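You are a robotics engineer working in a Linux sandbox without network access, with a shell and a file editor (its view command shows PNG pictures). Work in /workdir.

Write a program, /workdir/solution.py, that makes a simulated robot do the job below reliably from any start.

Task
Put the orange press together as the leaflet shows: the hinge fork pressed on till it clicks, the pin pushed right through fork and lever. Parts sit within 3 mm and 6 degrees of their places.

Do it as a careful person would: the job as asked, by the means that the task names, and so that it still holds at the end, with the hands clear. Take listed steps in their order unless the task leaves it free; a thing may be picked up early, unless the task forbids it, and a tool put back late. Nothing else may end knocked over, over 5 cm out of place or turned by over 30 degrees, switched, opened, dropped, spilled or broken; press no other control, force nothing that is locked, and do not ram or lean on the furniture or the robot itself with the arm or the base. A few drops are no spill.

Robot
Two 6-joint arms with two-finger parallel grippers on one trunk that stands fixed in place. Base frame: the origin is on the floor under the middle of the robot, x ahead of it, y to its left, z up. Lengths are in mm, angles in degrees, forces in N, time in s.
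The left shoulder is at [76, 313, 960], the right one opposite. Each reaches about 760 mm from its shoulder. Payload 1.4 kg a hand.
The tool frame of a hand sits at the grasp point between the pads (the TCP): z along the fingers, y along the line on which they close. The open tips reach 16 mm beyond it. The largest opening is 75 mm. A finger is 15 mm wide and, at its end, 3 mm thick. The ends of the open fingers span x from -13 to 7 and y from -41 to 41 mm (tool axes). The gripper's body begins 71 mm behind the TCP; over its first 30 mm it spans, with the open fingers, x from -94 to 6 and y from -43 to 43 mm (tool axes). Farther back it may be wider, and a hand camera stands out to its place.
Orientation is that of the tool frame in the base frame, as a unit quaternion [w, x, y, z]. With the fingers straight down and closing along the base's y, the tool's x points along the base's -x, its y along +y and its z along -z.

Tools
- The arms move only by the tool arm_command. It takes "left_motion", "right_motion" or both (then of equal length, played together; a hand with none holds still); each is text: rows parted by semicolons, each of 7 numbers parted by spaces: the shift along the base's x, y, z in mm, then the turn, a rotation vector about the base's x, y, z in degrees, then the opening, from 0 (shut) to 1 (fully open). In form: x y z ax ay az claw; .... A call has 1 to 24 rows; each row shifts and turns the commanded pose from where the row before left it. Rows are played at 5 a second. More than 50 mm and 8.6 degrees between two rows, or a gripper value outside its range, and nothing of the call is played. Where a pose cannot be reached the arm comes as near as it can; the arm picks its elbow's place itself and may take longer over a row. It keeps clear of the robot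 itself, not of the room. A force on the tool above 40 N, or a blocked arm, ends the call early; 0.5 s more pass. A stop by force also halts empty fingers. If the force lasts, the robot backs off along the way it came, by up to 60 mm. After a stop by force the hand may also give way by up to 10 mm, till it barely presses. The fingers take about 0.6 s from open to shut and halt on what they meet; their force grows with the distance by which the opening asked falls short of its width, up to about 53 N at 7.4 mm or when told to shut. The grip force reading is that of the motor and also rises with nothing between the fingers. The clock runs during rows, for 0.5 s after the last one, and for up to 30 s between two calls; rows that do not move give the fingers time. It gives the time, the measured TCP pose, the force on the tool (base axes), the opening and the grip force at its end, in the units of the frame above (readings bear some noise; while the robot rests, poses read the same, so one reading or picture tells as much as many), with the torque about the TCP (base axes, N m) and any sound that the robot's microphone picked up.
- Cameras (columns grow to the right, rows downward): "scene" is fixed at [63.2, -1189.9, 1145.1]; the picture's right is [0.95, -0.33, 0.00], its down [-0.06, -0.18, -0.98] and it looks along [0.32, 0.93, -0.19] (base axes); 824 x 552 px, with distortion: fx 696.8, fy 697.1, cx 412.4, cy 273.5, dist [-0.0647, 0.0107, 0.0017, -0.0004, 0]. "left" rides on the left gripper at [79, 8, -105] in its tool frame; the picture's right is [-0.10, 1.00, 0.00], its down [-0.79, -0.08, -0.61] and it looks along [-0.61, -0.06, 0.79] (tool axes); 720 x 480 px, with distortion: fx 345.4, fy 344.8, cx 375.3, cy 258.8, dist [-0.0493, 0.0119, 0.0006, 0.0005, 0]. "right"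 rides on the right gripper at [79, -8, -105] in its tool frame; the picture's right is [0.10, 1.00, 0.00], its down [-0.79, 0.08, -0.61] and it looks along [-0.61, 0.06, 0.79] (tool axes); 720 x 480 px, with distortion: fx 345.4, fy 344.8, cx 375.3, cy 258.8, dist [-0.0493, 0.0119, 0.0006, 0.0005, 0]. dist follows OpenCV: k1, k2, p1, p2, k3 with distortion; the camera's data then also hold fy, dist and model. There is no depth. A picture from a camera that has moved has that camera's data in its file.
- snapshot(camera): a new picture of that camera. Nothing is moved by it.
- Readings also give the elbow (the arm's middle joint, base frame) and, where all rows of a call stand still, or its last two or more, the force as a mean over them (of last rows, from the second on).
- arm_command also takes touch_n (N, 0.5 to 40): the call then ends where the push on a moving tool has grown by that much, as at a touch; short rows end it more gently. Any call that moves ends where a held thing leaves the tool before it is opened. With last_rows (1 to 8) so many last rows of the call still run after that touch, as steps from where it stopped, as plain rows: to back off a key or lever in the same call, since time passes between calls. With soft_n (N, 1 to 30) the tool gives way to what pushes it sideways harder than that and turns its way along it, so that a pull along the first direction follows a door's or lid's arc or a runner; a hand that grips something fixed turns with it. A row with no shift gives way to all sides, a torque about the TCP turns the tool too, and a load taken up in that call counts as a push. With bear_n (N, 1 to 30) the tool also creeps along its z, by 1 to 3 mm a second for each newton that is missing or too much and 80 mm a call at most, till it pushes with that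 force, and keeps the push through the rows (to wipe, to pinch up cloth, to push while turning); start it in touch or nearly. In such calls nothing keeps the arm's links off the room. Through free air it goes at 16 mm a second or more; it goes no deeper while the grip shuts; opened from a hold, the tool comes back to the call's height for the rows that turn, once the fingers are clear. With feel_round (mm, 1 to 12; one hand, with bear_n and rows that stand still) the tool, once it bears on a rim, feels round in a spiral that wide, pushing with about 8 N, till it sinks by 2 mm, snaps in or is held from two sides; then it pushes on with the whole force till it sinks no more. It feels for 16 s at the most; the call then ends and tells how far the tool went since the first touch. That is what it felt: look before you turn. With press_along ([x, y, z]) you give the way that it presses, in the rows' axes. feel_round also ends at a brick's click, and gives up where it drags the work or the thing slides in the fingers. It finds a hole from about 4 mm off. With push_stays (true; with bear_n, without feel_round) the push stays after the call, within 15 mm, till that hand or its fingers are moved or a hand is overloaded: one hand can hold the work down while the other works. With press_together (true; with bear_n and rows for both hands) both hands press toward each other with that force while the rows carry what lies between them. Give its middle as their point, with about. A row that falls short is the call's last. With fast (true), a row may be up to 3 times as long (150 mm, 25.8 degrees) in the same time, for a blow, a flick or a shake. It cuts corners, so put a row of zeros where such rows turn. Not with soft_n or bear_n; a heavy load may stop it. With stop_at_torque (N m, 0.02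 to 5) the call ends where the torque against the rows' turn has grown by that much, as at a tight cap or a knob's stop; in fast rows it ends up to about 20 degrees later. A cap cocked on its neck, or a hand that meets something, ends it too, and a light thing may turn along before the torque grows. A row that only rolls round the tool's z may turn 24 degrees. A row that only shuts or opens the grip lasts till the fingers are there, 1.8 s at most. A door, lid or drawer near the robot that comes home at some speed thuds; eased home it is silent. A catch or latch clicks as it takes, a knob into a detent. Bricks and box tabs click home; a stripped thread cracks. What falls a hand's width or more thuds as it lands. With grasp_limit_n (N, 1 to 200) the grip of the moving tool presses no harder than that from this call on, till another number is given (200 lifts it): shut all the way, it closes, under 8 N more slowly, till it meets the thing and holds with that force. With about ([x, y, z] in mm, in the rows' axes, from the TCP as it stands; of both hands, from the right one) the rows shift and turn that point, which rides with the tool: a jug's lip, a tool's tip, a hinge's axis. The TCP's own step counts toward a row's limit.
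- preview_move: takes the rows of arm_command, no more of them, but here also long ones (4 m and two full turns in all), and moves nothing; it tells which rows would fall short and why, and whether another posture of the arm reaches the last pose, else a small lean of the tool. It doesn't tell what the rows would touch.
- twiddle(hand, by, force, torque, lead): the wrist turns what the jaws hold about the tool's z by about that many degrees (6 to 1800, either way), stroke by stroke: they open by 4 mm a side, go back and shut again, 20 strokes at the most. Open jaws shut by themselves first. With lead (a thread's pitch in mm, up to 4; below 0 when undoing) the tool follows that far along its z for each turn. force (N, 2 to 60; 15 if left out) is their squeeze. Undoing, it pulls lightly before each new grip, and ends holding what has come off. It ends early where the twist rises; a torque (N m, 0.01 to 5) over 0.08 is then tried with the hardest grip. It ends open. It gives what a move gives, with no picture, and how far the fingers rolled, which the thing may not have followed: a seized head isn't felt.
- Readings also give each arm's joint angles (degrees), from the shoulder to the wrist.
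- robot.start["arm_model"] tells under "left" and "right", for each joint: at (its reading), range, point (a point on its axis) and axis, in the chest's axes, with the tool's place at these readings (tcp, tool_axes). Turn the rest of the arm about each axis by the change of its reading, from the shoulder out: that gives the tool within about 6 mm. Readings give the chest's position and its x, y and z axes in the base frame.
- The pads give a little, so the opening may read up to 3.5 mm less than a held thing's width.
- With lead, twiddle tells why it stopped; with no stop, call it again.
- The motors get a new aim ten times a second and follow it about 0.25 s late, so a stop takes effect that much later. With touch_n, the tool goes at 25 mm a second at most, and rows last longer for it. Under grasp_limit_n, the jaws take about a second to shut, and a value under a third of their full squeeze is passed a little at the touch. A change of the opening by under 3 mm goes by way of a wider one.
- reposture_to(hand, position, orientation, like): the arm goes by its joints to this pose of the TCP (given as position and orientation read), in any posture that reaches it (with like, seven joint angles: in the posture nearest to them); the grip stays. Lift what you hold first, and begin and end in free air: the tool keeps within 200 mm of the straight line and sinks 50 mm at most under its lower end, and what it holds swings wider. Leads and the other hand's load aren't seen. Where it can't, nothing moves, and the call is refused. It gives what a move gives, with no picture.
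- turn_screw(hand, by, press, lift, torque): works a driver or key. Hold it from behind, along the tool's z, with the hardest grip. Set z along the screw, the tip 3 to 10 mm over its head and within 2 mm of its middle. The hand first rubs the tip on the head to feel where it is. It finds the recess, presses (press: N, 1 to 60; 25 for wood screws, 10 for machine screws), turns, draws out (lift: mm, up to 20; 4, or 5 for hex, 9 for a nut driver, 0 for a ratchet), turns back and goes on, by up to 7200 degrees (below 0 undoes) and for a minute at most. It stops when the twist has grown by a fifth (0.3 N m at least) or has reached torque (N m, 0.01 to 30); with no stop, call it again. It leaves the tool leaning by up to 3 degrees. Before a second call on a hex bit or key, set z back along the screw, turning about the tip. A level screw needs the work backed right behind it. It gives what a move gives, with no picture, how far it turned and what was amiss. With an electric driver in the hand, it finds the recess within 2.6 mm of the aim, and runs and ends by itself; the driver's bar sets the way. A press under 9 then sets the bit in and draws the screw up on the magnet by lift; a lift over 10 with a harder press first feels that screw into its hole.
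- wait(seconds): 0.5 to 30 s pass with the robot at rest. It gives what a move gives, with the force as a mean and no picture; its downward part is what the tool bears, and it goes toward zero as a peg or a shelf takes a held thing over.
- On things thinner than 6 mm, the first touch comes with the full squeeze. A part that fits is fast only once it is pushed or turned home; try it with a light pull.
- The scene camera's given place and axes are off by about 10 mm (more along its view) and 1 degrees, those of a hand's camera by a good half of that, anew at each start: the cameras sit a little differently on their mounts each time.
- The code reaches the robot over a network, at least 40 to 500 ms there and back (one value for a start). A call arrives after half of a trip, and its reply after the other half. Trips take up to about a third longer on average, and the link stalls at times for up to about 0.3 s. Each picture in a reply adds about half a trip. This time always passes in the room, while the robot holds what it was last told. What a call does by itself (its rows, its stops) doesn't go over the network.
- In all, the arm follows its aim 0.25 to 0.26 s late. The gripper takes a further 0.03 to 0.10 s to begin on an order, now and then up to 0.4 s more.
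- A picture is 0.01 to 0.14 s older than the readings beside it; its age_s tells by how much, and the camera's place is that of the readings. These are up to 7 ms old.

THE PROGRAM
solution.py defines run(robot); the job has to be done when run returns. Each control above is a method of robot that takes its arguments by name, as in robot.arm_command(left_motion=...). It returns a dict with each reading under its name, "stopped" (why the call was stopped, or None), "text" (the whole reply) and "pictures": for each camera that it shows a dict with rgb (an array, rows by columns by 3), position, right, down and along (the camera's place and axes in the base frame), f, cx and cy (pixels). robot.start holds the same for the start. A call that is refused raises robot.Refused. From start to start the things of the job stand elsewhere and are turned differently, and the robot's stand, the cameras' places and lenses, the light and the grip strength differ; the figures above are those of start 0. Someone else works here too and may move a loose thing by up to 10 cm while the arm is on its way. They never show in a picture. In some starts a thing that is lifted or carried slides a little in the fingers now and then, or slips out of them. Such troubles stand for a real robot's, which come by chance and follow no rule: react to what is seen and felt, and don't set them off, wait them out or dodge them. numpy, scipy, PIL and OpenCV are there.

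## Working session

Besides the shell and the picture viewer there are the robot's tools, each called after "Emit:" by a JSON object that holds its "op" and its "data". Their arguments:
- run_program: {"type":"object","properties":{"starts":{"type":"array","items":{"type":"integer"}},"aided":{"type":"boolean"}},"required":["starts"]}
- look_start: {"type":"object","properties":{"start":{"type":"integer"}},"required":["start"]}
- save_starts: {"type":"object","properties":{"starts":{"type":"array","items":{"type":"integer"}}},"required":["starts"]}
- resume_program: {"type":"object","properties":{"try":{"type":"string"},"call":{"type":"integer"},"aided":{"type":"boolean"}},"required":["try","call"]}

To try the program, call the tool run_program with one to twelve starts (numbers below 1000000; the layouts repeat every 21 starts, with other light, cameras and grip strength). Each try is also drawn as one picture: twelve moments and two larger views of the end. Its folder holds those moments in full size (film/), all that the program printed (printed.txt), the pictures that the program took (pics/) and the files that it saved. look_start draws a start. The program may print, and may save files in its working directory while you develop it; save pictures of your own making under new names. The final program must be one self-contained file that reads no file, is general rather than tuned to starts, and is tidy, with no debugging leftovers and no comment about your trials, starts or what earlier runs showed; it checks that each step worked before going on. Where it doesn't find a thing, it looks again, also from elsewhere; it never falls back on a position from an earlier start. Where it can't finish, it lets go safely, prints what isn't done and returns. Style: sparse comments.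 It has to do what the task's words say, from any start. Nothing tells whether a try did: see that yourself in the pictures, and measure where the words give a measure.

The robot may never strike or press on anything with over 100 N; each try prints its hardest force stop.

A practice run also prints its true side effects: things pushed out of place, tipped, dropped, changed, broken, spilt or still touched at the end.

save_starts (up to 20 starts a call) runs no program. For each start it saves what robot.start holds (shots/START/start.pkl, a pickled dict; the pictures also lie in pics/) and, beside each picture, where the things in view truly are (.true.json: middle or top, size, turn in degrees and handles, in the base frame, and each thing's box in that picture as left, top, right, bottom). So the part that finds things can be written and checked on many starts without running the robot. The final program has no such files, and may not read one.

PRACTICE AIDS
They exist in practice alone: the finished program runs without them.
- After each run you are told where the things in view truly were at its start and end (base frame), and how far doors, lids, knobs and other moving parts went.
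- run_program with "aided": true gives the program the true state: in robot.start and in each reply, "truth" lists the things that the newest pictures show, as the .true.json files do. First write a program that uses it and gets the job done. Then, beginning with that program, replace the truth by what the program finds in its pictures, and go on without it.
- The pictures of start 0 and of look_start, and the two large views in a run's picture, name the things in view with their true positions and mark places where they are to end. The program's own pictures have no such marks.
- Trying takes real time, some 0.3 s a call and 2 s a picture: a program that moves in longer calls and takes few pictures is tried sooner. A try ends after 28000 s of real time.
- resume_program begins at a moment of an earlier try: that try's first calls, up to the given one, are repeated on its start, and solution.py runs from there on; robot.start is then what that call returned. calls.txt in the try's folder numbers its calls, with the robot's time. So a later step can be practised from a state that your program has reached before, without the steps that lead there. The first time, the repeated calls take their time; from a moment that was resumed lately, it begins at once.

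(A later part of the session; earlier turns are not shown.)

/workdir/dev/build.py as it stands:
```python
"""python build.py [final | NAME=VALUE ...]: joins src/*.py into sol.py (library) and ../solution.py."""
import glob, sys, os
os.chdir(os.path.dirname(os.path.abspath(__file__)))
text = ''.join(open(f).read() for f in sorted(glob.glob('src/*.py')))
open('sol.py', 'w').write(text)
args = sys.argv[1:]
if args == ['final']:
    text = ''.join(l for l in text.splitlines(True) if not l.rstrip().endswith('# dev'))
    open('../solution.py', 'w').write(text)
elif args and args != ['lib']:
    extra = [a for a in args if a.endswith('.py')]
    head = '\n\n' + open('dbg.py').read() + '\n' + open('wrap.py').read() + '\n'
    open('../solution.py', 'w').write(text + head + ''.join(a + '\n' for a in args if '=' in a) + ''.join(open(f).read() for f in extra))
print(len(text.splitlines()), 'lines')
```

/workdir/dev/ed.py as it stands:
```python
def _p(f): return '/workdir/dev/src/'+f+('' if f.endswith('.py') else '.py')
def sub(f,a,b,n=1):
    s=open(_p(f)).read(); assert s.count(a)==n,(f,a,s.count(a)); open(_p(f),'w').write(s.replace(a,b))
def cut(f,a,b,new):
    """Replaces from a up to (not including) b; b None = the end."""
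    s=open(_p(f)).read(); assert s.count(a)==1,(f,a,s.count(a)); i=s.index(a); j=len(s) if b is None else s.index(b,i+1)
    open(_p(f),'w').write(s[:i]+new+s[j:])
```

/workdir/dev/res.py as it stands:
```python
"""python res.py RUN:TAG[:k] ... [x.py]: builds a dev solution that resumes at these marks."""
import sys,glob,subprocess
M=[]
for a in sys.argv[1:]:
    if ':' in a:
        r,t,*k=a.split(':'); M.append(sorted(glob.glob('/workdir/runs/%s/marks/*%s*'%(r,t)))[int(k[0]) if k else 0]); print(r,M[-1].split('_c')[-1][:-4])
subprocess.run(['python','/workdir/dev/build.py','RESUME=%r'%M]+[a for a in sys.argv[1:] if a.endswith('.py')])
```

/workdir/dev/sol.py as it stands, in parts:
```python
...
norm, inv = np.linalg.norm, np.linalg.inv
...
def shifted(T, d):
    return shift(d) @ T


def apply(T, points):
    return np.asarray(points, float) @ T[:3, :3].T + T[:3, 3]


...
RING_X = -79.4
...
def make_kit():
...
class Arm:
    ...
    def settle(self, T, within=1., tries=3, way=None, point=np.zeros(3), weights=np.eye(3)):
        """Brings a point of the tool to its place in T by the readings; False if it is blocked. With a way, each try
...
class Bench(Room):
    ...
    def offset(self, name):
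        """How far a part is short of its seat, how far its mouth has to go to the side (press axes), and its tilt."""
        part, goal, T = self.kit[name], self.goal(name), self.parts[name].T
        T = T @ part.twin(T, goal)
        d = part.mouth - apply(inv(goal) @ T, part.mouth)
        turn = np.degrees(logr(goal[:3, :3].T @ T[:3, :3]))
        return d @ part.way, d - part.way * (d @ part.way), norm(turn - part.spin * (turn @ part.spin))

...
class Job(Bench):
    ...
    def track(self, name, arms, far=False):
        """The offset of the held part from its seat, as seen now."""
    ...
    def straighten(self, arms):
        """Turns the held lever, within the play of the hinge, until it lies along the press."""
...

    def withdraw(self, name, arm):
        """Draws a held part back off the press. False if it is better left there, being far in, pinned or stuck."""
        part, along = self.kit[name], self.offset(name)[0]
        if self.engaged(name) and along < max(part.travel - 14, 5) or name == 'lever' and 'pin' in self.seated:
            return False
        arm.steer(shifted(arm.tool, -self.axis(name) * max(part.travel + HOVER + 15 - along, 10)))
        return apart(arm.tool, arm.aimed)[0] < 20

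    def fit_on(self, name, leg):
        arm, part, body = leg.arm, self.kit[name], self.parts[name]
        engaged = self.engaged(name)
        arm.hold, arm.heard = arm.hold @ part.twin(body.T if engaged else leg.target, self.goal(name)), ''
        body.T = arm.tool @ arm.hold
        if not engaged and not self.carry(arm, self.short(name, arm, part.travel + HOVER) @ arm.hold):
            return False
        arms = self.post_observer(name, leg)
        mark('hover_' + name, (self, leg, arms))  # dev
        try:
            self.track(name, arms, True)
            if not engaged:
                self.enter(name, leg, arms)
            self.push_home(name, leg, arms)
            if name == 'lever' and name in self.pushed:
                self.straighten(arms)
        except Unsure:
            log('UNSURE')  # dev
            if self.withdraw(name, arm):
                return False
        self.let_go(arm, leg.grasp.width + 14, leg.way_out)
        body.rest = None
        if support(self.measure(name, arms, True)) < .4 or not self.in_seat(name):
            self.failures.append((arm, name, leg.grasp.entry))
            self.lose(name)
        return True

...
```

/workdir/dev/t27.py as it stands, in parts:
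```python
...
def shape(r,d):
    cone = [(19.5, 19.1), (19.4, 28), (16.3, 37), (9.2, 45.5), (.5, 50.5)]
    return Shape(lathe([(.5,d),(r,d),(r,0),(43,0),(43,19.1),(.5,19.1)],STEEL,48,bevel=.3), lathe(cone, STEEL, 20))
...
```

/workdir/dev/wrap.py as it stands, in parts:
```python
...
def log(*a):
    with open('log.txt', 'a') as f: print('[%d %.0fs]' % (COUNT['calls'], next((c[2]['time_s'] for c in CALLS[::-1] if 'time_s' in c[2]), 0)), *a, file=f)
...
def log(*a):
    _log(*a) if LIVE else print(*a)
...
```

```bash
cd /workdir/runs; for d in 037* 039*; do echo $d; awk '/ leg /{n=$4; if(n=="funnel"||n=="strainer") print "   ",$4,$5,$10,$11,$12,$13,$14,$15,$16,$17,$18,$19,$20,$21,$22,$23} (n=="funnel"||n=="strainer") && (/ home /||/ entered /||/ poised /||($3=="seat?" && $4==n)){print "       ",$0}' $d/log.txt | uniq | cut -c1-120; done | head -150
```

```text
037_start100
    funnel left grasp [32.8 31.6 59.2] [0.8 0.6 0. ] [ 0.4 -0.5 -0.8] 0.0 0.0
        [153 318s] poised 0.4 2.5 [0.7 1.  0. ] 0.4
        [157 323s] entered 0 -16.9 [5.9 5.5 0. ] 1.8 [ 0.6 -1.1  0.5]
        [161 329s] home 0 0.0 -0.1 [0.6 0.1 0. ] 0.0 [ 0.8 -1.5  2.2] 
        [166 336s] seat? funnel 0.1 [0.6 0.3 0. ] 0.3
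    strainer left grasp [-4.5 -5.4 36.9] [-0.8 0.6 0. ] [ 0.4 0.5 -0.8] 0.0 0.0
        [196 392s] poised 0.4 3.3 [-0.4  1.7  0. ] 0.2
        [201 399s] poised 0.5 3.5 [0.7 1.2 0. ] 0.2
        [205 404s] entered 0 -10.7 [1.4 1.  0. ] 0.6 [ 1.5 -0.5 -0.3]
        [209 410s] home 0 0.0 0.5 [1.1 0.4 0. ] 0.6 [-1.1  1.6  1.3] 
        [214 417s] seat? strainer 0.2 [0.8 0.8 0. ] 1.0
037_start101
    funnel left grasp [-34.1 29.9 60. ] [-0.8 0.6 0. ] [ 0. 0. -1.] 0.0
        [333 576s] poised 0.5 3.6 [1.7 0.4 0. ] 0.4
        [337 579s] entered 0 -14.8 [5.7 6.3 0. ] 1.3 [-1.1  0.3 -1.6]
        [341 583s] home 0 0.0 -0.5 [-0.   0.2  0. ] 0.4 [1.2 0.  2.4] 
        [346 588s] seat? funnel -0.7 [-0.1  0.2  0. ] 0.6
    strainer left grasp [ 0.6 -0.8 36. ] [0.8 0.6 0. ] [ 0. 0. -1.]
        [375 644s] poised 0.6 3.5 [-0.7  0.4  0. ] 0.1
        [379 648s] poised 0.4 3.8 [0.3 0.5 0. ] 0.0
        [383 651s] entered 0 -12.9 [1.3 1.8 0. ] 0.9 [-1.3  1.6  0.3]
        [387 654s] home 0 0.0 0.4 [-0.8 -0.   0. ] 0.4 [-1.   1.8  2.5] 
        [392 660s] seat? strainer -0.1 [-1.5  0.8  0. ] 1.3
037_start102
    funnel left grasp [20. 40.9 59.2] [0.5 0.9 0. ] [ 0.6 -0.3 -0.8] 0.0 0.0
        [157 292s] poised 0.6 1.4 [0.4 0.8 0. ] 0.2
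        [161 296s] entered 0 -13.6 [6.1 9.3 0. ] 2.5 [ 1.   0.9 -1.3]
        [165 300s] home 0 0.0 -0.1 [1.1 1.1 0. ] 0.3 [ 0.  -1.4  0.9] 
        [170 306s] seat? funnel -0.3 [0.9 0.5 0. ] 0.1
    strainer left grasp [-6.9 -1.2 36.9] [-0.2 1. 0. ] [ 0.6 0.1 -0.8] 0.0 0.0
        [194 348s] poised 0.5 3.4 [-1.2  0.9  0. ] 0.3
        [200 355s] poised 0.7 5.4 [0.1 0.5 0. ] 0.1
        [204 359s] entered 0 -14.8 [0.7 1.6 0. ] 1.0 [ 1.3 -1.5 -0.3]
        [208 363s] home 0 0.0 1.0 [ 0.3 -1.2  0. ] 0.8 [-1.6  1.6  0.2] 
        [213 369s] seat? strainer 0.3 [-0.2  0.9  0. ] 1.2
037_start103
    funnel left grasp [-26.1 -37.3 58.6] [0.5 0.9 0. ] [ 0.7 -0.4 -0.6] 0.8 0.0
        [188 306s] poised 3.7 2.9 [-2.5  0.   0. ] 2.4
        [190 306s] poised 3.7 2.9 [-2.5  0.   0. ] 2.4
        [192 306s] poised 3.7 2.9 [-2.5  0.1  0. ] 2.5
        [194 306s] poised 3.7 3.0 [-2.5  0.1  0. ] 2.5
        [198 311s] entered 0 -16.1 [4.2 6.5 0. ] 0.2 [-0.4 -0.8 -0.6]
        [203 318s] home 0 1.0 -0.2 [-0.1 -0.2  0. ] 0.3 [-0.7  0.7  0.6] 
        [206 321s] home 1 0.0 0.0 [0.1 0.2 0. ] 0.2 [-6.   4.7  1.4] 
        [211 325s] seat? funnel -0.3 [0.1 0.  0. ] 0.2
    strainer left grasp [-3.1 8.5 35.9] [0.9 0.3 0. ] [ 0.3 -0.7 -0.6] 0.0 0.0
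        [233 362s] poised 0.4 3.6 [0.5 1.5 0. ] 0.1
        [241 372s] poised 0.3 3.5 [0.  0.7 0. ] 0.2
        [245 376s] entered 0 -10.4 [0.9 1.9 0. ] 0.8 [ 1.5 -0.8 -0.3]
        [249 380s] home 0 0.0 1.1 [1. 1. 0.] 0.9 [-1.1 -0.3  0.5] 
        [254 385s] seat? strainer 0.1 [0.7 1.4 0. ] 0.7
037_start91
    funnel left grasp [20.9 40.4 59.7] [0.5 0.9 0. ] [ 0.4 -0.2 -0.9] 0.0 0.0
        [166 290s] poised 0.6 5.1 [0.2 0.5 0. ] 0.5
        [170 294s] entered 0 -13.7 [4.5 7.2 0. ] 1.8 [-0.3 -0.4 -0.7]
        [174 298s] home 0 0.0 -0.2 [ 0.7 -0.7  0. ] 0.2 [-0.8  0.2  1.5] 
        [179 304s] seat? funnel -0.2 [ 0.5 -1.2  0. ] 0.5
    strainer left grasp [-4.5 5.4 36.9] [0.8 0.6 0. ] [ 0.4 -0.5 -0.8] 0.0 0.0
        [201 343s] poised 0.4 2.5 [0.  1.4 0. ] 0.1
        [207 350s] poised 0.5 3.0 [0.3 0.8 0. ] 0.1
        [211 354s] entered 0 -8.7 [0.9 2.  0. ] 1.0 [ 1.2 -0.4 -1.3]
        [215 358s] home 0 0.0 0.5 [-0.5  0.2  0. ] 0.9 [-1.4  1.1  0.6] 
        [220 363s] seat? strainer 0.1 [-1.1  0.2  0. ] 1.2
037_start92
    funnel left grasp [ 6.8 44.9 60. ] [0.2 1. 0. ] [ 0.3 -0.1 -0.9]
        [198 333s] poised 0.8 3.0 [0.2 0.2 0. ] 0.3
        [206 344s] poised 0.5 4.2 [1.3 0.2 0. ] 0.1
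        [210 347s] poised 0.6 4.4 [0.9 0.1 0. ] 0.1
        [220 361s] poised 0.8 1.6 [0.6 1.  0. ] 0.1
        [224 364s] entered 0 -15.0 [4.6 8.5 0. ] 1.9 [-0.4  0.1 -0.9]
        [228 368s] home 0 0.0 0.2 [0.6 0.8 0. ] 0.0 [1.6 0.2 1.4] 
        [233 374s] seat? funnel 0.4 [0.6 0.6 0. ] 0.2
    strainer left grasp [-1.7 4.6 37.5] [0.9 0.3 0. ] [ 0.2 -0.5 -0.9] 0.0 0.0
        [256 414s] poised 0.3 3.3 [1.5 0.3 0. ] 0.1
        [267 430s] poised 0.5 1.2 [0.4 0.8 0. ] 0.1
        [271 433s] entered 0 -11.5 [0.6 2.1 0. ] 0.6 [ 1.6 -1.2  0.6]
        [275 437s] home 0 0.0 0.4 [-0.6  0.5  0. ] 0.3 [-0.4 -0.6  1.6] 
        [280 442s] seat? strainer -0.1 [-0.6  0.6  0. ] 1.0
037_start93
    funnel left grasp [-26.1 37.3 58.6] [-0.5 0.9 0. ] [ 0.7 0.4 -0.6] 0.0 0.0
        [181 295s] poised 0.6 2.4 [1.1 0.5 0. ] 0.1
        [185 299s] entered 0 -17.9 [3.6 6.3 0. ] 2.1 [ 0.4 -0.7  1. ]
        [189 302s] home 0 0.0 -0.0 [ 0.5 -0.5  0. ] 0.1 [ 2.1 -1.1  1.5] 
        [194 307s] seat? funnel -0.1 [ 0.4 -0.2  0. ] 0.1
    strainer left grasp [-3.1 8.5 35.9] [0.9 0.3 0. ] [ 0.3 -0.7 -0.6] 0.0 0.0
        [220 352s] poised 0.4 3.9 [-0.7  1.8  0. ] 0.1
        [228 362s] poised 0.5 5.4 [-0.2  1.1  0. ] 0.3
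        [232 366s] entered 0 -13.2 [0.6 1.9 0. ] 0.8 [-2.3  0.5 -0.7]
        [236 369s] home 0 0.0 0.8 [-0.9 -1.1  0. ] 0.0 [ 3.9 -0.5  2.9] 
        [241 375s] seat? strainer -0.0 [-1.  -0.1  0. ] 1.2
037_start94
    funnel left grasp [34.1 30. 60. ] [0.8 0.6 0. ] [ 0.2 -0.3 -0.9] 0.0
        [192 376s] poised 0.3 3.5 [0.2 0.1 0. ] 0.1
        [196 381s] poised 0.3 4.3 [-0.1  0.6  0. ] 0.1
        [204 394s] poised 0.4 3.3 [1.7 0.1 0. ] 0.2
        [213 408s] poised 0.5 3.7 [ 0.2 -0.1  0. ] 0.1
        [217 413s] entered 0 -13.8 [3.8 5.8 0. ] 1.8 [-0.2 -0.1 -0.5]
        [221 417s] home 0 0.0 -0.1 [ 0.6 -0.9  0. ] 0.3 [0.6 0.7 1.1] 
        [226 424s] seat? funnel -0.1 [ 0.5 -1.1  0. ] 0.5
    strainer left grasp [-1.7 4.6 37.5] [0.9 0.3 0. ] [ 0.2 -0.5 -0.9] 0.0 0.0
        [254 482s] poised 0.4 4.4 [1.6 0.2 0. ] 0.3
        [260 491s] poised 0.4 2.1 [1.4 1.4 0. ] 0.1
        [264 496s] poised 0.4 2.6 [1.3 1.9 0. ] 0.1
        [270 504s] poised 0.4 2.1 [0.8 1.4 0. ] 0.1
        [274 510s] entered 0 -15.0 [1.5 1.7 0. ] 0.6 [0.6 0.1 0.1]
        [278 514s] home 0 0.0 0.8 [-0.5  0.   0. ] 0.4 [-1.1  1.8  0.2] 
        [283 521s] seat? strainer 0.3 [-0.7  0.3  0. ] 1.3
037_start95
    funnel left grasp [20. 40.9 59.2] [0.5 0.9 0. ] [ 0.6 -0.3 -0.8] 0.0 0.0
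        [159 284s] seat? funnel -60.2 [276.3  95.    0. ] 1.3
    funnel left grasp [-25.4 37.8 59.2] [-0.5 0.9 0. ] [ 0.6 0.3 -0.8] 0.0 0.0
        [188 333s] poised 0.4 4.2 [0.7 0.8 0. ] 0.2
        [192 338s] entered 0 -18.1 [2.7 6.5 0. ] 1.1 [ 6.5 -3.7  0.5]
        [196 342s] home 0 0.0 -0.2 [-0.2  0.8  0. ] 0.0 [ 0.8 -0.7  0.5] 
        [201 348s] seat? funnel -0.1 [-0.5  0.6  0. ] 0.5
    strainer left grasp [-6.9 -1.2 36.9] [-0.2 1. 0. ] [ 0.6 0.1 -0.8] 0.0 0.0
        [225 391s] poised 0.7 2.8 [ 1.9 -0.2  0. ] 0.1
        [232 400s] poised 0.6 3.0 [0.4 0.2 0. ] 0.1
        [236 405s] entered 0 -18.9 [1.2 1.4 0. ] 1.2 [ 4.  -2.8 -1. ]
        [240 409s] home 0 0.0 0.7 [0.5 1.  0. ] 0.7 [ 0.5 -0.2  1.7] 
        [245 415s] seat? strainer 0.1 [-0.1  1.3  0. ] 1.6
037_start96
    funnel left grasp [33.4 30.8 59.7] [0.8 0.6 0. ] [ 0.3 -0.4 -0.9] 0.0 0.0
        [180 292s] poised 0.4 5.3 [0.2 1.1 0. ] 0.3
        [184 295s] entered 0 -17.1 [3.3 7.7 0. ] 2.0 [-0.4  0.8 -0.9]
        [188 299s] home 0 0.0 0.0 [ 0.5 -0.   0. ] 0.1 [ 1.4 -0.2  2.9] 
        [193 304s] seat? funnel 0.1 [0.8 0.7 0. ] 0.2
    strainer left grasp [-4.3 2.5 37.5] [0.5 0.9 0. ] [ 0.4 -0.2 -0.9] 0.0 0.0
        [222 353s] poised 0.7 2.1 [-0.8  0.8  0. ] 0.1
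        [225 355s] poised 0.5 4.4 [-0.8  0.4  0. ] 0.2
        [231 362s] poised 0.4 3.2 [-0.8  1.   0. ] 0.3
        [237 368s] poised 0.4 4.7 [1.1 0.4 0. ] 0.3
        [241 372s] entered 0 -13.9 [1.1 0.9 0. ] 0.3 [-0.2 -1.1 -0.5]
        [245 375s] home 0 0.0 0.7 [0.2 0.  0. ] 0.5 [-1.8  0.3 -0.2] 
        [250 381s] seat? strainer 0.0 [0.2 1.2 0. ] 1.4
037_start97
    funnel left grasp [20.9 40.4 59.7] [0.5 0.9 0. ] [ 0.4 -0.2 -0.9] 0.0 0.0
        [178 384s] seat? funnel -59.2 [289.4 -83.9   0. ] 1.4
    funnel left grasp [-10. 44.3 59.7] [-0.2 1. 0. ] [ 0.5 0.1 -0.9] 0.0 0.0
        [200 425s] poised 0.5 2.9 [1.2 0.9 0. ] 0.2
        [205 433s] poised 0.3 2.6 [1.3 0.6 0. ] 0.2
        [209 438s] poised 0.6 3.3 [0.8 1.  0. ] 0.3
        [213 444s] entered 0 -19.4 [2.5 5.3 0. ] 1.6 [ 6.2 -2.9  0.1]
        [217 450s] home 0 0.0 -0.1 [0.4 0.4 0. ] 0.1 [-1.7 -0.4  0.5] 
        [222 457s] seat? funnel -0.3 [0.5 0.7 0. ] 0.2
    strainer left grasp [-4.3 2.5 37.5] [0.5 0.9 0. ] [ 0.4 -0.2 -0.9] 0.0 0.0
        [247 513s] poised 0.3 3.3 [0.9 0.8 0. ] 0.4
        [251 518s] entered 0 -13.8 [1.5 1.3 0. ] 0.8 [-0.9  0.4 -0.8]
        [255 524s] home 0 0.0 0.4 [-1.  -0.3  0. ] 0.9 [1.5 0.2 1.2] 
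```

```bash
cd /workdir/dev; cat > toff2.py <<'E'
import sys,glob,pickle,numpy as np
from sol import *
np.set_printoptions(precision=1,suppress=True,linewidth=200,sign=' ')
K=make_kit()
acc={}
for d in sorted(sum([glob.glob('/workdir/runs/%s*'%p) for p in sys.argv[1:]],[])):
    try: F=pickle.load(open(d+'/fits.pkl','rb'))
    except Exception: continue
    seq={}
    for c,tag,O in F:
        if tag not in('measure','inspect'): continue
        T={o['name']:o['T'] for o in O}
        if 'base' not in T: continue
        names=[n for n in K if n in T]
        if not names: continue
        seq.setdefault(names[-1] if tag=='measure' else 'I'+names[-1],[]).append(T)
    if 'strainer' not in seq or 'funnel' not in seq: continue
    print(d[-12:])
    for lab,T in (('fun held',seq['funnel'][-2]),('fun free',seq['funnel'][-1]),('str held',seq['strainer'][-2]),('str free',seq['strainer'][-1]),('I fork',seq['Ifork'][-1]),('I pin',seq.get('Ipin',seq['Ifork'])[-1])):
        s='   %-9s'%lab
        for n in ('ring','funnel','strainer'):
            if n in T:
                p=np.array([RING_X,0,5.]) if n=='ring' else K[n].shape.middle*[0,0,1]
                M=inv(T['base'])@T[n]
                v=np.r_[(apply(M,p)-apply(K[n].seat,p)),np.degrees(M[:2,2])]
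                acc.setdefault((lab,n),[]).append(v)
                s+=' | %5.1f %5.1f %5.1f  t %4.1f %4.1f'%tuple(v)
        if len(acc[('fun held','ring')])<5: print(s)
for k,v in acc.items(): print(k,np.mean(v,0),np.std(v,0))
E
python toff2.py 037 039
```

```text
037_start100
   fun held  |  -0.4  -0.7  -1.6  t -1.3  0.6 |  -1.1  -0.8  -1.7  t -1.3  0.6
   fun free  |  -0.4  -0.8  -1.3  t -1.1  0.5 |  -1.0  -1.1  -1.1  t -1.2  0.2
   str held  |   0.1  -0.4  -1.5  t -1.1  0.1 |  -0.6  -1.0  -1.7  t -1.1  0.2 |  -2.4  -1.4  -1.2  t -0.5 -0.3
   str free  |   0.2  -0.5  -1.1  t -0.8 -0.0 |  -0.6  -0.9  -1.6  t -1.2  0.2 |  -2.2  -1.4  -1.4  t -0.8  0.6
   I fork    |   0.4  -0.2  -1.4  t -1.4  0.6 |  -0.4  -1.0  -1.9  t -1.8  0.9 |  -2.2  -1.0  -1.2  t -1.6  0.7
   I pin     |   0.3  -0.9  -1.0  t -1.0  0.4 |  -0.4  -1.5  -1.4  t -1.6  0.6 |  -2.1  -1.2  -1.4  t -1.7  0.7
037_start101
   fun held  |  -0.4  -0.7  -0.4  t -0.6 -0.2 |  -0.4  -0.8  -0.9  t -1.0  0.0
   fun free  |  -0.5  -0.9  -0.2  t -0.5 -0.1 |  -0.4  -1.0  -0.9  t -0.9  0.3
   str held  |   0.2  -0.7  -1.5  t -1.1  0.3 |  -0.8  -1.3  -1.3  t -1.2 -0.2 |  -0.7  -1.5  -0.9  t -0.4 -0.2
   str free  |  -0.0  -0.6  -1.6  t -1.2  0.4 |  -1.0  -1.3  -1.3  t -1.2 -0.2 |  -0.5  -2.1  -1.4  t -1.2  0.3
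   I fork    |   0.1  -1.1  -1.3  t -0.8  0.7 |  -1.0  -1.5  -1.5  t -0.9  0.2 |  -0.4  -1.6  -1.2  t -1.3  0.8
   I pin     |   0.3  -1.0  -1.3  t -1.4  0.2 |  -0.5  -1.6  -1.2  t -1.5  0.1 |  -0.0  -2.1  -1.4  t -1.5  0.4
037_start102
   fun held  |   0.3  -0.1  -1.7  t -1.2  0.3 |  -0.8  -1.1  -1.8  t -1.2  0.7
   fun free  |   0.4  -0.2  -1.6  t -1.3  0.4 |  -0.6  -0.7  -1.9  t -1.3  0.3
   str held  |  -0.3  -0.4  -1.6  t -0.8  0.2 |  -0.5   0.1  -2.0  t -0.8  0.6 |  -1.3   1.3  -1.0  t -0.5 -0.6
   str free  |  -0.1  -0.5  -1.1  t -0.5  0.2 |  -0.3   0.2  -1.9  t -0.9  0.4 |  -1.0  -0.2  -1.6  t -1.0  0.7
   I fork    |  -0.5  -0.9  -1.9  t -0.9  0.8 |  -0.1  -0.3  -2.4  t -1.5  1.0 |  -1.1  -0.5  -1.4  t -1.0  0.1
   I pin     |  -0.1  -1.0  -1.3  t -0.9  0.8 |  -0.3  -0.5  -1.4  t -1.4  0.9 |  -1.1  -0.1  -2.0  t -1.3  0.5
037_start103
   fun held  |  -0.3  -0.9  -2.0  t -1.1  0.8 |  -0.5  -1.1  -1.9  t -1.0  0.6
   fun free  |  -0.2  -0.9  -1.7  t -0.9  0.7 |  -0.4  -1.0  -1.9  t -1.0  0.5
   str held  |  -0.4  -0.6  -1.6  t -0.9  0.2 |  -1.0  -1.1  -1.6  t -1.1  0.1 |  -2.1  -1.8  -0.6  t  0.8  0.5
   str free  |  -0.2  -0.6  -1.1  t -0.8  0.0 |  -0.9  -1.0  -1.3  t -1.0  0.1 |  -2.3  -2.3  -1.2  t -0.7  0.2
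   I fork    |   0.2   0.0  -2.1  t -0.7 -0.2 |  -0.9  -1.1  -1.5  t -0.9  0.1 |  -2.2  -2.2  -1.2  t -1.4  0.4
   I pin     |  -0.5   0.1  -2.0  t -1.5  0.2 |  -1.6  -0.8  -1.7  t -1.3  0.3 |  -2.7  -2.0  -1.6  t -0.9 -0.2
/037_start91
/037_start92
/037_start93
/037_start94
/037_start95
/037_start96
/037_start97
/037_start99
039_start101
('fun held', 'ring') [-0.1 -0.5 -1.4 -1.1  0.2] [ 0.3  0.3  0.4  0.2  0.3]
('fun held', 'funnel') [-0.5 -0.6 -1.5 -1.2  0.2] [ 0.5  0.7  0.3  0.1  0.3]
('fun free', 'ring') [-0.1 -0.5 -1.3 -1.   0.2] [ 0.4  0.3  0.4  0.3  0.4]
('fun free', 'funnel') [-0.5 -0.6 -1.5 -1.1  0.2] [ 0.4  0.7  0.4  0.1  0.2]
('str held', 'ring') [-0.1 -0.4 -1.5 -1.1  0.1] [ 0.2  0.2  0.2  0.2  0.2]
('str held', 'funnel') [-0.7 -1.  -1.6 -1.1  0.1] [ 0.3  0.4  0.2  0.1  0.2]
('str held', 'strainer') [-1.2 -1.  -1.  -0.3 -0.2] [ 0.9  1.   0.2  0.4  0.3]
('str free', 'ring') [-0.1 -0.4 -1.3 -1.   0. ] [ 0.2  0.2  0.3  0.3  0.3]
('str free', 'funnel') [-0.7 -0.9 -1.5 -1.2  0.1] [ 0.4  0.4  0.2  0.1  0.1]
('str free', 'strainer') [-1.2 -1.4 -1.4 -1.1  0.3] [ 0.8  0.9  0.2  0.2  0.3]
('I fork', 'ring') [ 0.2 -0.3 -1.7 -1.2  0.2] [ 0.3  0.7  0.4  0.3  0.5]
('I fork', 'funnel') [-0.7 -1.  -1.7 -1.2  0.5] [ 0.4  0.5  0.4  0.3  0.4]
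('I fork', 'strainer') [-1.2 -1.1 -1.3 -1.3  0.4] [ 0.8  0.9  0.3  0.2  0.3]
('I pin', 'ring') [ 0.  -0.8 -1.3 -1.1  0.3] [ 0.2  0.4  0.4  0.3  0.3]
('I pin', 'funnel') [-0.6 -1.3 -1.5 -1.4  0.4] [ 0.5  0.4  0.3  0.3  0.2]
('I pin', 'strainer') [-1.2 -1.3 -1.7 -1.4  0.2] [ 0.9  0.9  0.3  0.3  0.3]
```

```bash
cd /workdir/dev; cat > p23.py <<'E'
from ed import *
sub('j_job', """    def withdraw(self, name, arm):
""", """    def centre(self, arms):
        \"\"\"Sets the held strainer down anew, within the play that it and the funnel have, until it is under the dome.\"\"\"
        arm, place = arms[0], self.base.T @ self.kit['strainer'].seat
        for k in range(3):
            off = (place - arm.load.T)[:3, 3] * [1, 1, 0]
            log('centre', off @ place[:3, :3], self.offset('strainer'))  # dev
            if norm(off) < .8:
                return
            arm.settle(shifted(arm.tool, off + .5 * Z * (k == 0)), .4, 6, -Z, arm.hold[:3, 3], np.diag([1, 1, .3]))
            self.track('strainer', arms)
        log('centre end', (place - arm.load.T)[:3, 3] @ place[:3, :3])  # dev

    def withdraw(self, name, arm):
""")
sub('j_job', """            if name == 'lever' and name in self.pushed:
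                self.straighten(arms)
""", """            if name == 'strainer' and name in self.pushed:
                self.centre(arms)
            if name == 'lever' and name in self.pushed:
                self.straighten(arms)
""")
E
python p23.py; cat > stopafter.py <<'E'
_missing = Job.missing
Job.missing = lambda s: [n for n in _missing(s) if n in ('sleeve', 'ring', 'funnel', 'strainer')]
E
python res.py 037_start103:hover_strainer 037_start96:hover_strainer 037_start95:hover_strainer 037_start100:hover_strainer 037_start99:hover_strainer stopafter.py
```

```text
2306 lines
037_start103 226
037_start96 211
037_start95 215
037_start100 187
037_start99 218
```

Emit:
{"op": "resume_program", "data": {"try": "runs/037_start103", "call": 226}}

```text
start 103: the program ran to its end; ended at 501 s after 98 calls; force stops 0; side effects: none; picture: runs/040_start103/film.png
truly, at the start (base frame, mm): column sleeve middle [454.0, -193.0, 777.0], turned 122.0 degrees; ring bracket middle [562.0, -356.0, 757.0], turned 174.0 degrees; juice funnel middle [740.0, 111.0, 771.0], turned -123.0 degrees; cone strainer middle [459.0, 236.0, 765.0], turned 13.0 degrees; press lever middle [522.0, 75.0, 774.0], turned 164.0 degrees; hinge pin middle [371.0, -162.0, 749.0], turned 93.0 degrees; hinge fork middle [463.0, -261.0, 768.0], turned 69.0 degrees; corn husk tamale middle [310.0, 616.0, 760.0], turned 1.0 degrees; banana leaf tamale middle [240.0, 616.0, 760.0], turned 2.0 degrees; banana leaf tamale middle [378.0, 616.0, 760.0], turned 2.0 degrees; orange press base middle [565.0, -148.0, 812.0], turned -90.0 degrees; corn husk tamale middle [450.0, 616.0, 760.0], turned -1.0 degrees; tamale tray middle [345.0, 680.0, 746.0], turned 0.0 degrees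; banana leaf tamale middle [313.0, 746.0, 760.0], turned -2.0 degrees; corn husk tamale middle [381.0, 746.0, 760.0], turned -1.0 degrees; banana leaf tamale middle [451.0, 746.0, 760.0], turned -2.0 degrees
truly, at the end (base frame, mm): column sleeve middle [566.0, -211.0, 793.0], turned 180.0 degrees; ring bracket middle [566.0, -155.0, 846.0], turned -90.0 degrees; juice funnel middle [565.0, -132.0, 835.0], turned -60.0 degrees; cone strainer middle [566.0, -132.0, 866.0], turned 61.0 degrees; press lever middle [522.0, 75.0, 774.0], turned 164.0 degrees; hinge pin middle [371.0, -162.0, 749.0], turned 93.0 degrees; hinge fork middle [463.0, -261.0, 768.0], turned 69.0 degrees; corn husk tamale middle [310.0, 616.0, 760.0], turned 1.0 degrees; banana leaf tamale middle [378.0, 616.0, 760.0], turned 2.0 degrees; banana leaf tamale middle [240.0, 616.0, 760.0], turned 2.0 degrees; corn husk tamale middle [450.0, 616.0, 760.0], turned -1.0 degrees; clay griddle middle [440.0, -630.0, 755.0], turned -70.0 degrees; tamale tray middle [345.0, 680.0, 746.0], turned 0.0 degrees; banana leaf tamale middle [313.0, 746.0, 760.0], turned -2.0 degrees; corn husk tamale middle [381.0, 746.0, 760.0], turned -1.0 degrees; banana leaf tamale middle [451.0, 746.0, 760.0], turned -2.0 degrees
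resume /workdir/runs/037_start103/marks/012_hover_strainer_c226.pkl 0.8527400360580839
done
cpu 16 missing []
```

Emit:
{"op": "resume_program", "data": {"try": "runs/037_start96", "call": 211}}

```text
start 96: the program ran to its end; ended at 399 s after 46 calls; force stops 0; side effects: none; picture: runs/041_start96/film.png
truly, at the start (base frame, mm): column sleeve middle [398.0, -265.0, 777.0], turned 67.0 degrees; ring bracket middle [575.0, -198.0, 757.0], turned 177.0 degrees; juice funnel middle [566.0, 333.0, 771.0], turned 163.0 degrees; cone strainer middle [418.0, 324.0, 765.0], turned 35.0 degrees; press lever middle [449.0, 204.0, 774.0], turned -175.0 degrees; hinge pin middle [388.0, -13.0, 749.0], turned -1.0 degrees; hinge fork middle [455.0, -174.0, 768.0], turned -29.0 degrees; clay griddle middle [440.0, -430.0, 755.0], turned -70.0 degrees; brazier base middle [491.0, -635.0, 799.0], turned -90.0 degrees; orange press base middle [565.0, 52.0, 812.0], turned -90.0 degrees; pot frame middle [625.0, -410.0, 750.0], turned -90.0 degrees
truly, at the end (base frame, mm): column sleeve middle [565.0, -10.0, 793.0], turned 0.0 degrees; ring bracket middle [565.0, 46.0, 846.0], turned -90.0 degrees; juice funnel middle [564.0, 70.0, 835.0], turned -120.0 degrees; cone strainer middle [565.0, 69.0, 866.0], turned 70.0 degrees; press lever middle [449.0, 204.0, 774.0], turned -175.0 degrees; hinge pin middle [388.0, -13.0, 749.0], turned -1.0 degrees; hinge fork middle [455.0, -174.0, 768.0], turned -29.0 degrees; clay griddle middle [440.0, -430.0, 755.0], turned -70.0 degrees; brazier base middle [491.0, -635.0, 799.0], turned -90.0 degrees; pot frame middle [625.0, -410.0, 750.0], turned -90.0 degrees
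resume /workdir/runs/037_start96/marks/013_hover_strainer_c211.pkl 1.2579696030809318
done
cpu 5 missing []
```

Emit:
{"op": "resume_program", "data": {"try": "runs/037_start95", "call": 215}}

```text
start 95: the program ran to its end; ended at 585 s after 180 calls; force stops 0; side effects: none; picture: runs/042_start95/film.png
truly, at the start (base frame, mm): column sleeve middle [502.0, -140.0, 777.0], turned -65.0 degrees; ring bracket middle [654.0, -225.0, 757.0], turned -141.0 degrees; juice funnel middle [617.0, 313.0, 771.0], turned -93.0 degrees; cone strainer middle [472.0, -5.0, 765.0], turned 12.0 degrees; press lever middle [507.0, 187.0, 774.0], turned -166.0 degrees; hinge pin middle [433.0, -123.0, 749.0], turned -98.0 degrees; hinge fork middle [515.0, -284.0, 768.0], turned 70.0 degrees; clay griddle middle [490.0, -480.0, 755.0], turned -70.0 degrees; orange press base middle [615.0, 2.0, 812.0], turned -90.0 degrees; brazier base middle [541.0, -685.0, 799.0], turned -90.0 degrees
truly, at the end (base frame, mm): column sleeve middle [615.0, -60.0, 793.0], turned -90.0 degrees; ring bracket middle [615.0, -4.0, 846.0], turned -90.0 degrees; juice funnel middle [614.0, 20.0, 835.0], turned -119.0 degrees; cone strainer middle [615.0, 19.0, 866.0], turned 85.0 degrees; press lever middle [507.0, 187.0, 774.0], turned -166.0 degrees; hinge pin middle [433.0, -123.0, 749.0], turned -98.0 degrees; hinge fork middle [515.0, -284.0, 768.0], turned 70.0 degrees; clay griddle middle [490.0, -480.0, 755.0], turned -70.0 degrees; brazier base middle [541.0, -685.0, 799.0], turned -90.0 degrees; pot frame middle [675.0, -460.0, 750.0], turned -90.0 degrees
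resume /workdir/runs/037_start95/marks/013_hover_strainer_c215.pkl 0.7219689476002934
done
cpu 21 missing []
```

```bash
cd /workdir/runs; for d in 04[0-2]*; do echo $d; grep -v measure $d/log.txt | cut -c1-170; done
```

```text
040_start103
[229 359s] skid [-0.4 -0.4  0. ] [-0.6 -0.7  0. ]
[231 359s] poised inf 11.3 [-1.1  2.5  0. ] 0.7
[233 359s] poised inf 11.3 [-1.1  2.5  0. ] 0.7
[235 359s] poised inf 11.2 [-1.1  2.5  0. ] 0.7
[237 359s] poised inf 11.2 [-1.1  2.5  0. ] 0.7
[238 364s] touch 0.3 [-3.9 -1.7  0. ] [ 0.3 -1.1  0.3]
[239 366s] rub 0 -0.7 [-2.2  1.1  0. ] [ 0.9 -0.4  1.8]
[240 369s] rub 0.8 -1.7 [-1.1  2.3  0. ] [-5.2  4.3  1. ]
[241 373s] rub 1.5 -21.2 [1.  4.5 0. ] [ 2.6 -2.4  0.4]
[243 373s] entered 1.5 -21.7 [1.2 2.1 0. ] 2.2 [ 2.6 -2.4  0.4]
[245 380s] anchor True (5.515207335794164, 0.5491472057461791)
[245 380s] slid 21.0 [-6.3  3.9  0. ] [ 5.7 -4.7 -0.8]
[247 387s] anchor True (6.644401621003368, 0.5179035131229611)
[251 387s] feel 0.35 [-1.6  0.1  2.4  0.1 -0.6 -0.7]
[251 387s] feel 0.63 [  5.6   0.8  -1.1   0.6 -17.   -1.7]
[251 387s] feel 0.63 [  5.6   0.7  -0.9   0.8 -17.   -1.5]
[251 387s] feel 0.43 [  5.1   0.4   0.9  -0.8 -11.   -0.3]
[251 387s] feel 0.62 [  5.5   0.8  -0.7   0.9 -16.9  -1.6]
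[251 387s] feel 0.42 [ 4.4  0.1  5.8 -0.3 -5.3 -0. ]
[251 387s] SLID 0.58 [ -4.5  -0.1   3.6   0.6 -17.   -1.7]
[254 390s] home 0 1.0 29.5 [2.  0.9 0. ] 39.9 [ 1.5 -1.2 -0.6] 
[256 397s] anchor True (11.99557198414303, 2.8353296508038657)
[258 397s] home 1 1.5 40.5 [-0.3  2.8  0. ] 41.4 [ 1.  -1.4 -0.2] 
[260 405s] anchor True (1.3701764945571757, 0.33421075455187194)
[262 405s] home 2 2.0 22.2 [19.9 17.7  0. ] 35.7 [ 1.2  0.3 -1.5] 
[264 414s] slid -82.8 [84.7 90.1  0. ] [ 2.7 -3.8 -2.3]
[267 419s] home 3 2.5 -96.0 [85.6 92.4  0. ] 6.3 [ 1.7 -0.4  0.6] 
[267 419s] centre [86.  91.9  0. ] (-96.01580388551065, array([85.6, 92.4,  0. ]), 6.286500884758933)
[269 419s] centre [86.1 91.7  0. ] (-95.91633707066251, array([85.8, 92.3,  0. ]), 6.387432679589429)
[271 419s] centre [85.9 91.8  0. ] (-95.8747164698351, array([85.7, 92.4,  0. ]), 6.36016471407241)
[273 419s] centre end [85.9 91.8 97.6]
[278 424s] seat? strainer -98.3 [89.2 93.8  0. ] 4.7
[280 429s] seek strainer 0.87 (array([468.1, -31.7, 765.5]), array([ 0., -0.,  1.]))
[280 429s] seat? strainer -101.1 [92.9 94.7  0. ] 0.1
[280 429s] leg strainer right hops 1 cost 0.8 grasp [ 0.  -4.9 37.5] [-1.  0.  0.] [ 0.   0.5 -0.9] 0.0 0.0 None
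[284 443s] respot strainer 0.87 [-0.8  3.7  1.5  0.5  0.3 -0.5]
[284 443s] take miss [-24.9  -0.3 -49.5   0.4   0.6   0.1]
[288 447s] respot strainer 0.81 [ 1.2 -0.8 -0.4 -0.1  0.1 -3. ]
[288 447s] take miss [-0.3  0.8  0.4  0.2  0.3  0.1]
[289 449s] gripped 38.2 58.1
[291 451s] feel 0.83 [ 0.5 -0.   0.  -0.4 -0.  -0.2]
[293 457s] feel 0.87 [ 0.1 -0.  -0.   0.1  0.3  0.3]
[297 465s] skid [ 0.2 -0.7  0. ] [ 0.4 -1.1  0. ]
[303 472s] poised 0.3 3.8 [-1.   1.3  0. ] 0.1
[304 474s] touch -2.9 [-0.7  0.8  0. ] [-0.3 -0.5 -0.4]
[305 476s] rub 0 -11.6 [-0.8  3.9  0. ] [ 1.8  1.3 -0.2]
[307 476s] entered 0 -11.6 [-0.6  2.2  0. ] 0.6 [ 1.8  1.3 -0.2]
[308 478s] slid 2.2 [-0.7 -0.4  0. ] [-0.6  0.   0. ]
[311 479s] home 0 0.0 0.8 [-0.8  0.8  0. ] 0.5 [-0.2  0.1  1.2] 
[311 479s] centre [-0.8  1.4  0. ] (0.7865363024674252, array([-0.8,  0.8,  0. ]), 0.47892643253712786)
[316 485s] centre [-0.3  0.6  0. ] (0.7711119173422958, array([-0.4, -0.2,  0. ]), 0.33767177462054127)
[321 490s] seat? strainer 0.2 [-0.5 -0.5  0. ] 1.1
[321 490s] seat? strainer 0.2 [-0.5 -0.5  0. ] 1.1
041_start96
[214 344s] skid [-0.4 -0.6  0. ] [-0.6 -0.9  0. ]
[218 350s] poised 0.4 4.5 [-1.2 -0.2  0. ] 0.4
[224 357s] poised 0.5 4.5 [-0.4  0.8  0. ] 0.0
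[229 362s] poised 0.2 4.3 [-0.5  0.9  0. ] 0.0
[234 367s] poised 0.4 3.9 [0.2 1.  0. ] 0.1
[235 369s] touch -5.1 [-0.   1.1  0. ] [ 0.1 -0.3  0.2]
[236 371s] rub 0 -13.2 [0.1 3.6 0. ] [-1.2  0.7 -0.8]
[238 371s] entered 0 -12.1 [0.3 2.4 0. ] 1.0 [-1.2  0.7 -0.8]
[239 373s] slid 0.4 [-0.8 -0.5  0. ] [-2.1  2.  -1. ]
[242 374s] home 0 0.0 0.3 [-0.5  0.2  0. ] 0.9 [-0.6  1.   1.7] 
[242 374s] centre [0.4 1.8 0. ] (0.3188536043360273, array([-0.5,  0.2,  0. ]), 0.9051776341535578)
[250 384s] centre [-0.5  0.2  0. ] (0.08218943865256279, array([-1.2, -1.3,  0. ]), 1.0859456443411102)
[255 389s] seat? strainer -0.0 [-1.4 -1.1  0. ] 1.3
[255 389s] seat? strainer -0.0 [-1.4 -1.1  0. ] 1.3
042_start95
[218 384s] skid [-0.3 -0.6  0. ] [-0.5 -0.9  0. ]
[220 384s] poised inf 4.3 [-3.1  0.7  0. ] 1.1
[222 384s] poised inf 4.3 [-3.1  0.7  0. ] 1.0
[224 384s] poised inf 4.3 [-3.1  0.7  0. ] 0.9
[226 384s] poised inf 4.3 [-3.1  0.7  0. ] 0.9
[227 391s] touch 0.6 [-3.4  0.2  0. ] [ 1.1 -0.3 -0.6]
[228 393s] rub 0 -0.1 [-4.   0.6  0. ] [ 2.5 -1.8  2.8]
[229 396s] rub 0.8 -1.2 [-5.3 -1.3  0. ] [-1.3  0.   2.3]
[231 396s] entered 0.8 0.6 [-5.5 -2.2  0. ] 0.8 [-1.3  0.   2.3]
[231 396s] skid [-0.3 -0.6  0. ] [-1.4 -0.4  0. ]
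[233 396s] poised inf 0.6 [-5.5 -2.2  0. ] 0.8
[235 396s] poised inf 0.6 [-5.5 -2.2  0. ] 0.8
[237 396s] poised inf 0.6 [-5.5 -2.2  0. ] 0.8
[239 396s] poised inf 0.6 [-5.5 -2.3  0. ] 0.8
[240 402s] touch 0.2 [-5.9 -1.8  0. ] [ 0.5 -0.3  3.6]
[241 402s] rub 0 0.2 [-5.8 -1.7  0. ] [-2.5  1.1  2. ]
[243 402s] entered 0 0.5 [-5.6 -2.3  0. ] 0.9 [-2.5  1.1  2. ]
[243 402s] skid [-0.3 -0.6  0. ] [ 0.5 -1.4  0. ]
[245 402s] poised inf 0.5 [-5.7 -2.3  0. ] 1.0
[247 402s] poised inf 0.5 [-5.7 -2.3  0. ] 1.0
[249 402s] poised inf 0.5 [-5.7 -2.3  0. ] 1.0
[251 402s] poised inf 0.5 [-5.7 -2.3  0. ] 1.0
[252 408s] touch 0.3 [-7.3 -3.3  0. ] [ 1.7 -0.6  5.6]
[253 409s] rub 0 0.5 [-7.4 -3.   0. ] [-1.7  0.5  1.5]
[255 409s] entered 0 0.3 [-6.8 -3.7  0. ] 1.3 [-1.7  0.5  1.5]
[256 414s] skid [-0.3 -0.6  0. ] [-0.5 -0.9  0. ]
[258 414s] poised inf 0.2 [-6.8 -3.8  0. ] 1.3
[260 414s] poised inf 0.2 [-6.8 -3.8  0. ] 1.3
[262 414s] poised inf 0.2 [-6.9 -3.8  0. ] 1.3
[264 414s] poised inf 0.2 [-6.9 -3.8  0. ] 1.3
[264 414s] skid [-0.3 -0.6  0. ] [ 1.5 -1.9  0. ]
[266 414s] poised inf 0.2 [-6.9 -3.8  0. ] 1.3
[268 414s] poised inf 0.1 [-6.9 -3.8  0. ] 1.3
[270 414s] poised inf 0.1 [-6.9 -3.8  0. ] 1.4
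[272 414s] poised inf 0.1 [-6.9 -3.8  0. ] 1.4
[272 414s] skid [-0.3 -0.6  0. ] [-2.4  0.1  0. ]
[274 414s] poised inf 0.1 [-6.9 -3.8  0. ] 1.4
[276 414s] poised inf 0.1 [-6.8 -3.8  0. ] 1.4
[278 414s] poised inf 0.1 [-6.9 -3.8  0. ] 1.4
[280 414s] poised inf 0.2 [-6.9 -3.8  0. ] 1.4
[281 426s] skid [-0.3 -0.6  0. ] [-0.5 -0.9  0. ]
[283 426s] poised inf 0.1 [-6.9 -3.8  0. ] 1.2
[285 426s] poised inf 0.1 [-6.9 -3.8  0. ] 1.2
[287 426s] poised inf 0.1 [-6.9 -3.8  0. ] 1.1
[289 426s] poised inf 0.1 [-6.9 -3.8  0. ] 1.1
[289 426s] skid [-0.3 -0.6  0. ] [-1.4 -0.4  0. ]
[291 426s] poised inf 0.1 [-6.9 -3.8  0. ] 1.1
[293 426s] poised inf 0.1 [-6.9 -3.8  0. ] 1.1
[295 426s] poised inf 0.1 [-6.9 -3.8  0. ] 1.1
[297 426s] poised inf 0.1 [-6.9 -3.8  0. ] 1.1
[297 426s] skid [-0.3 -0.6  0. ] [ 0.5 -1.4  0. ]
[299 426s] poised inf 0.1 [-6.9 -3.8  0. ] 1.1
[301 426s] poised inf 0.1 [-6.9 -3.8  0. ] 1.1
[303 426s] poised inf 0.1 [-6.9 -3.8  0. ] 1.1
[305 426s] poised inf 0.1 [-6.9 -3.8  0. ] 1.1
[305 426s] UNSURE
[306 437s] put back
[313 452s] seek strainer 0.94 (array([467.9,  -1.7, 765.3]), array([-0., -0.,  1.]))
[313 452s] seat? strainer -101.3 [-24.9 144.7   0. ] 0.1
[313 452s] leg strainer left hops 1 cost 1.8 grasp [ 0.   7.  36.9] [1. 0. 0.] [ 0.  -0.6 -0.8] 0.0 0.0 None
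[317 465s] respot strainer 0.76 [-0.2 -0.2  1.1 -0.2  0.  -4.3]
[317 465s] take miss [-36.   -1.2 -41.2  -0.3   0.6  -0.3]
[321 469s] respot strainer 0.80 [-0.7 -0.1 -0.4 -0.  -0.2 -4.5]
[321 469s] take miss [ 0.4  1.3 -0.4  0.4 -0.  -0. ]
[322 471s] gripped 37.6 56.3
[324 473s] feel 0.81 [-0.2  0.2 -0.2  0.2 -0.1 -0. ]
[326 479s] feel 0.82 [-0.  -0.2  0.  -0.3  0.2  0.1]
[330 486s] skid [-0.3 -0.6  0. ] [-0.5 -0.9  0. ]
[337 496s] poised 0.4 4.7 [ 1.8 -0.1  0. ] 0.2
[348 512s] poised 0.6 3.6 [ 0.2 -0.5  0. ] 0.1
[363 535s] poised 0.2 3.2 [0.7 0.2 0. ] 0.1
[364 538s] touch -5.9 [0.7 0.4 0. ] [ 1.2 -0.6 -0.6]
[365 540s] rub 0 -17.2 [1.3 3.4 0. ] [-0.9 -0.1 -1.4]
[367 540s] entered 0 -17.1 [0.6 1.3 0. ] 0.6 [-0.9 -0.1 -1.4]
[368 542s] slid 1.3 [-0.  -1.6  0. ] [ 0.3 -0.8 -0.1]
[371 544s] home 0 0.0 0.9 [0.5 0.3 0. ] 0.2 [ 1.8 -1.1  2.2] 
[371 544s] centre [1.6 1.5 0. ] (0.8534847693526899, array([0.5, 0.3, 0. ]), 0.16869933573227397)
[380 557s] centre [0.  1.2 0. ] (1.006506665719371, array([-0.4, -0.1,  0. ]), 0.23051520842847156)
[388 568s] centre [-0.3 -0.3  0. ] (0.8582616288064173, array([-1.1, -1.3,  0. ]), 0.3348621058155768)
[393 574s] seat? strainer -0.0 [-1.5 -1.   0. ] 1.0
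[393 574s] seat? strainer -0.0 [-1.5 -1.   0. ] 1.0
```

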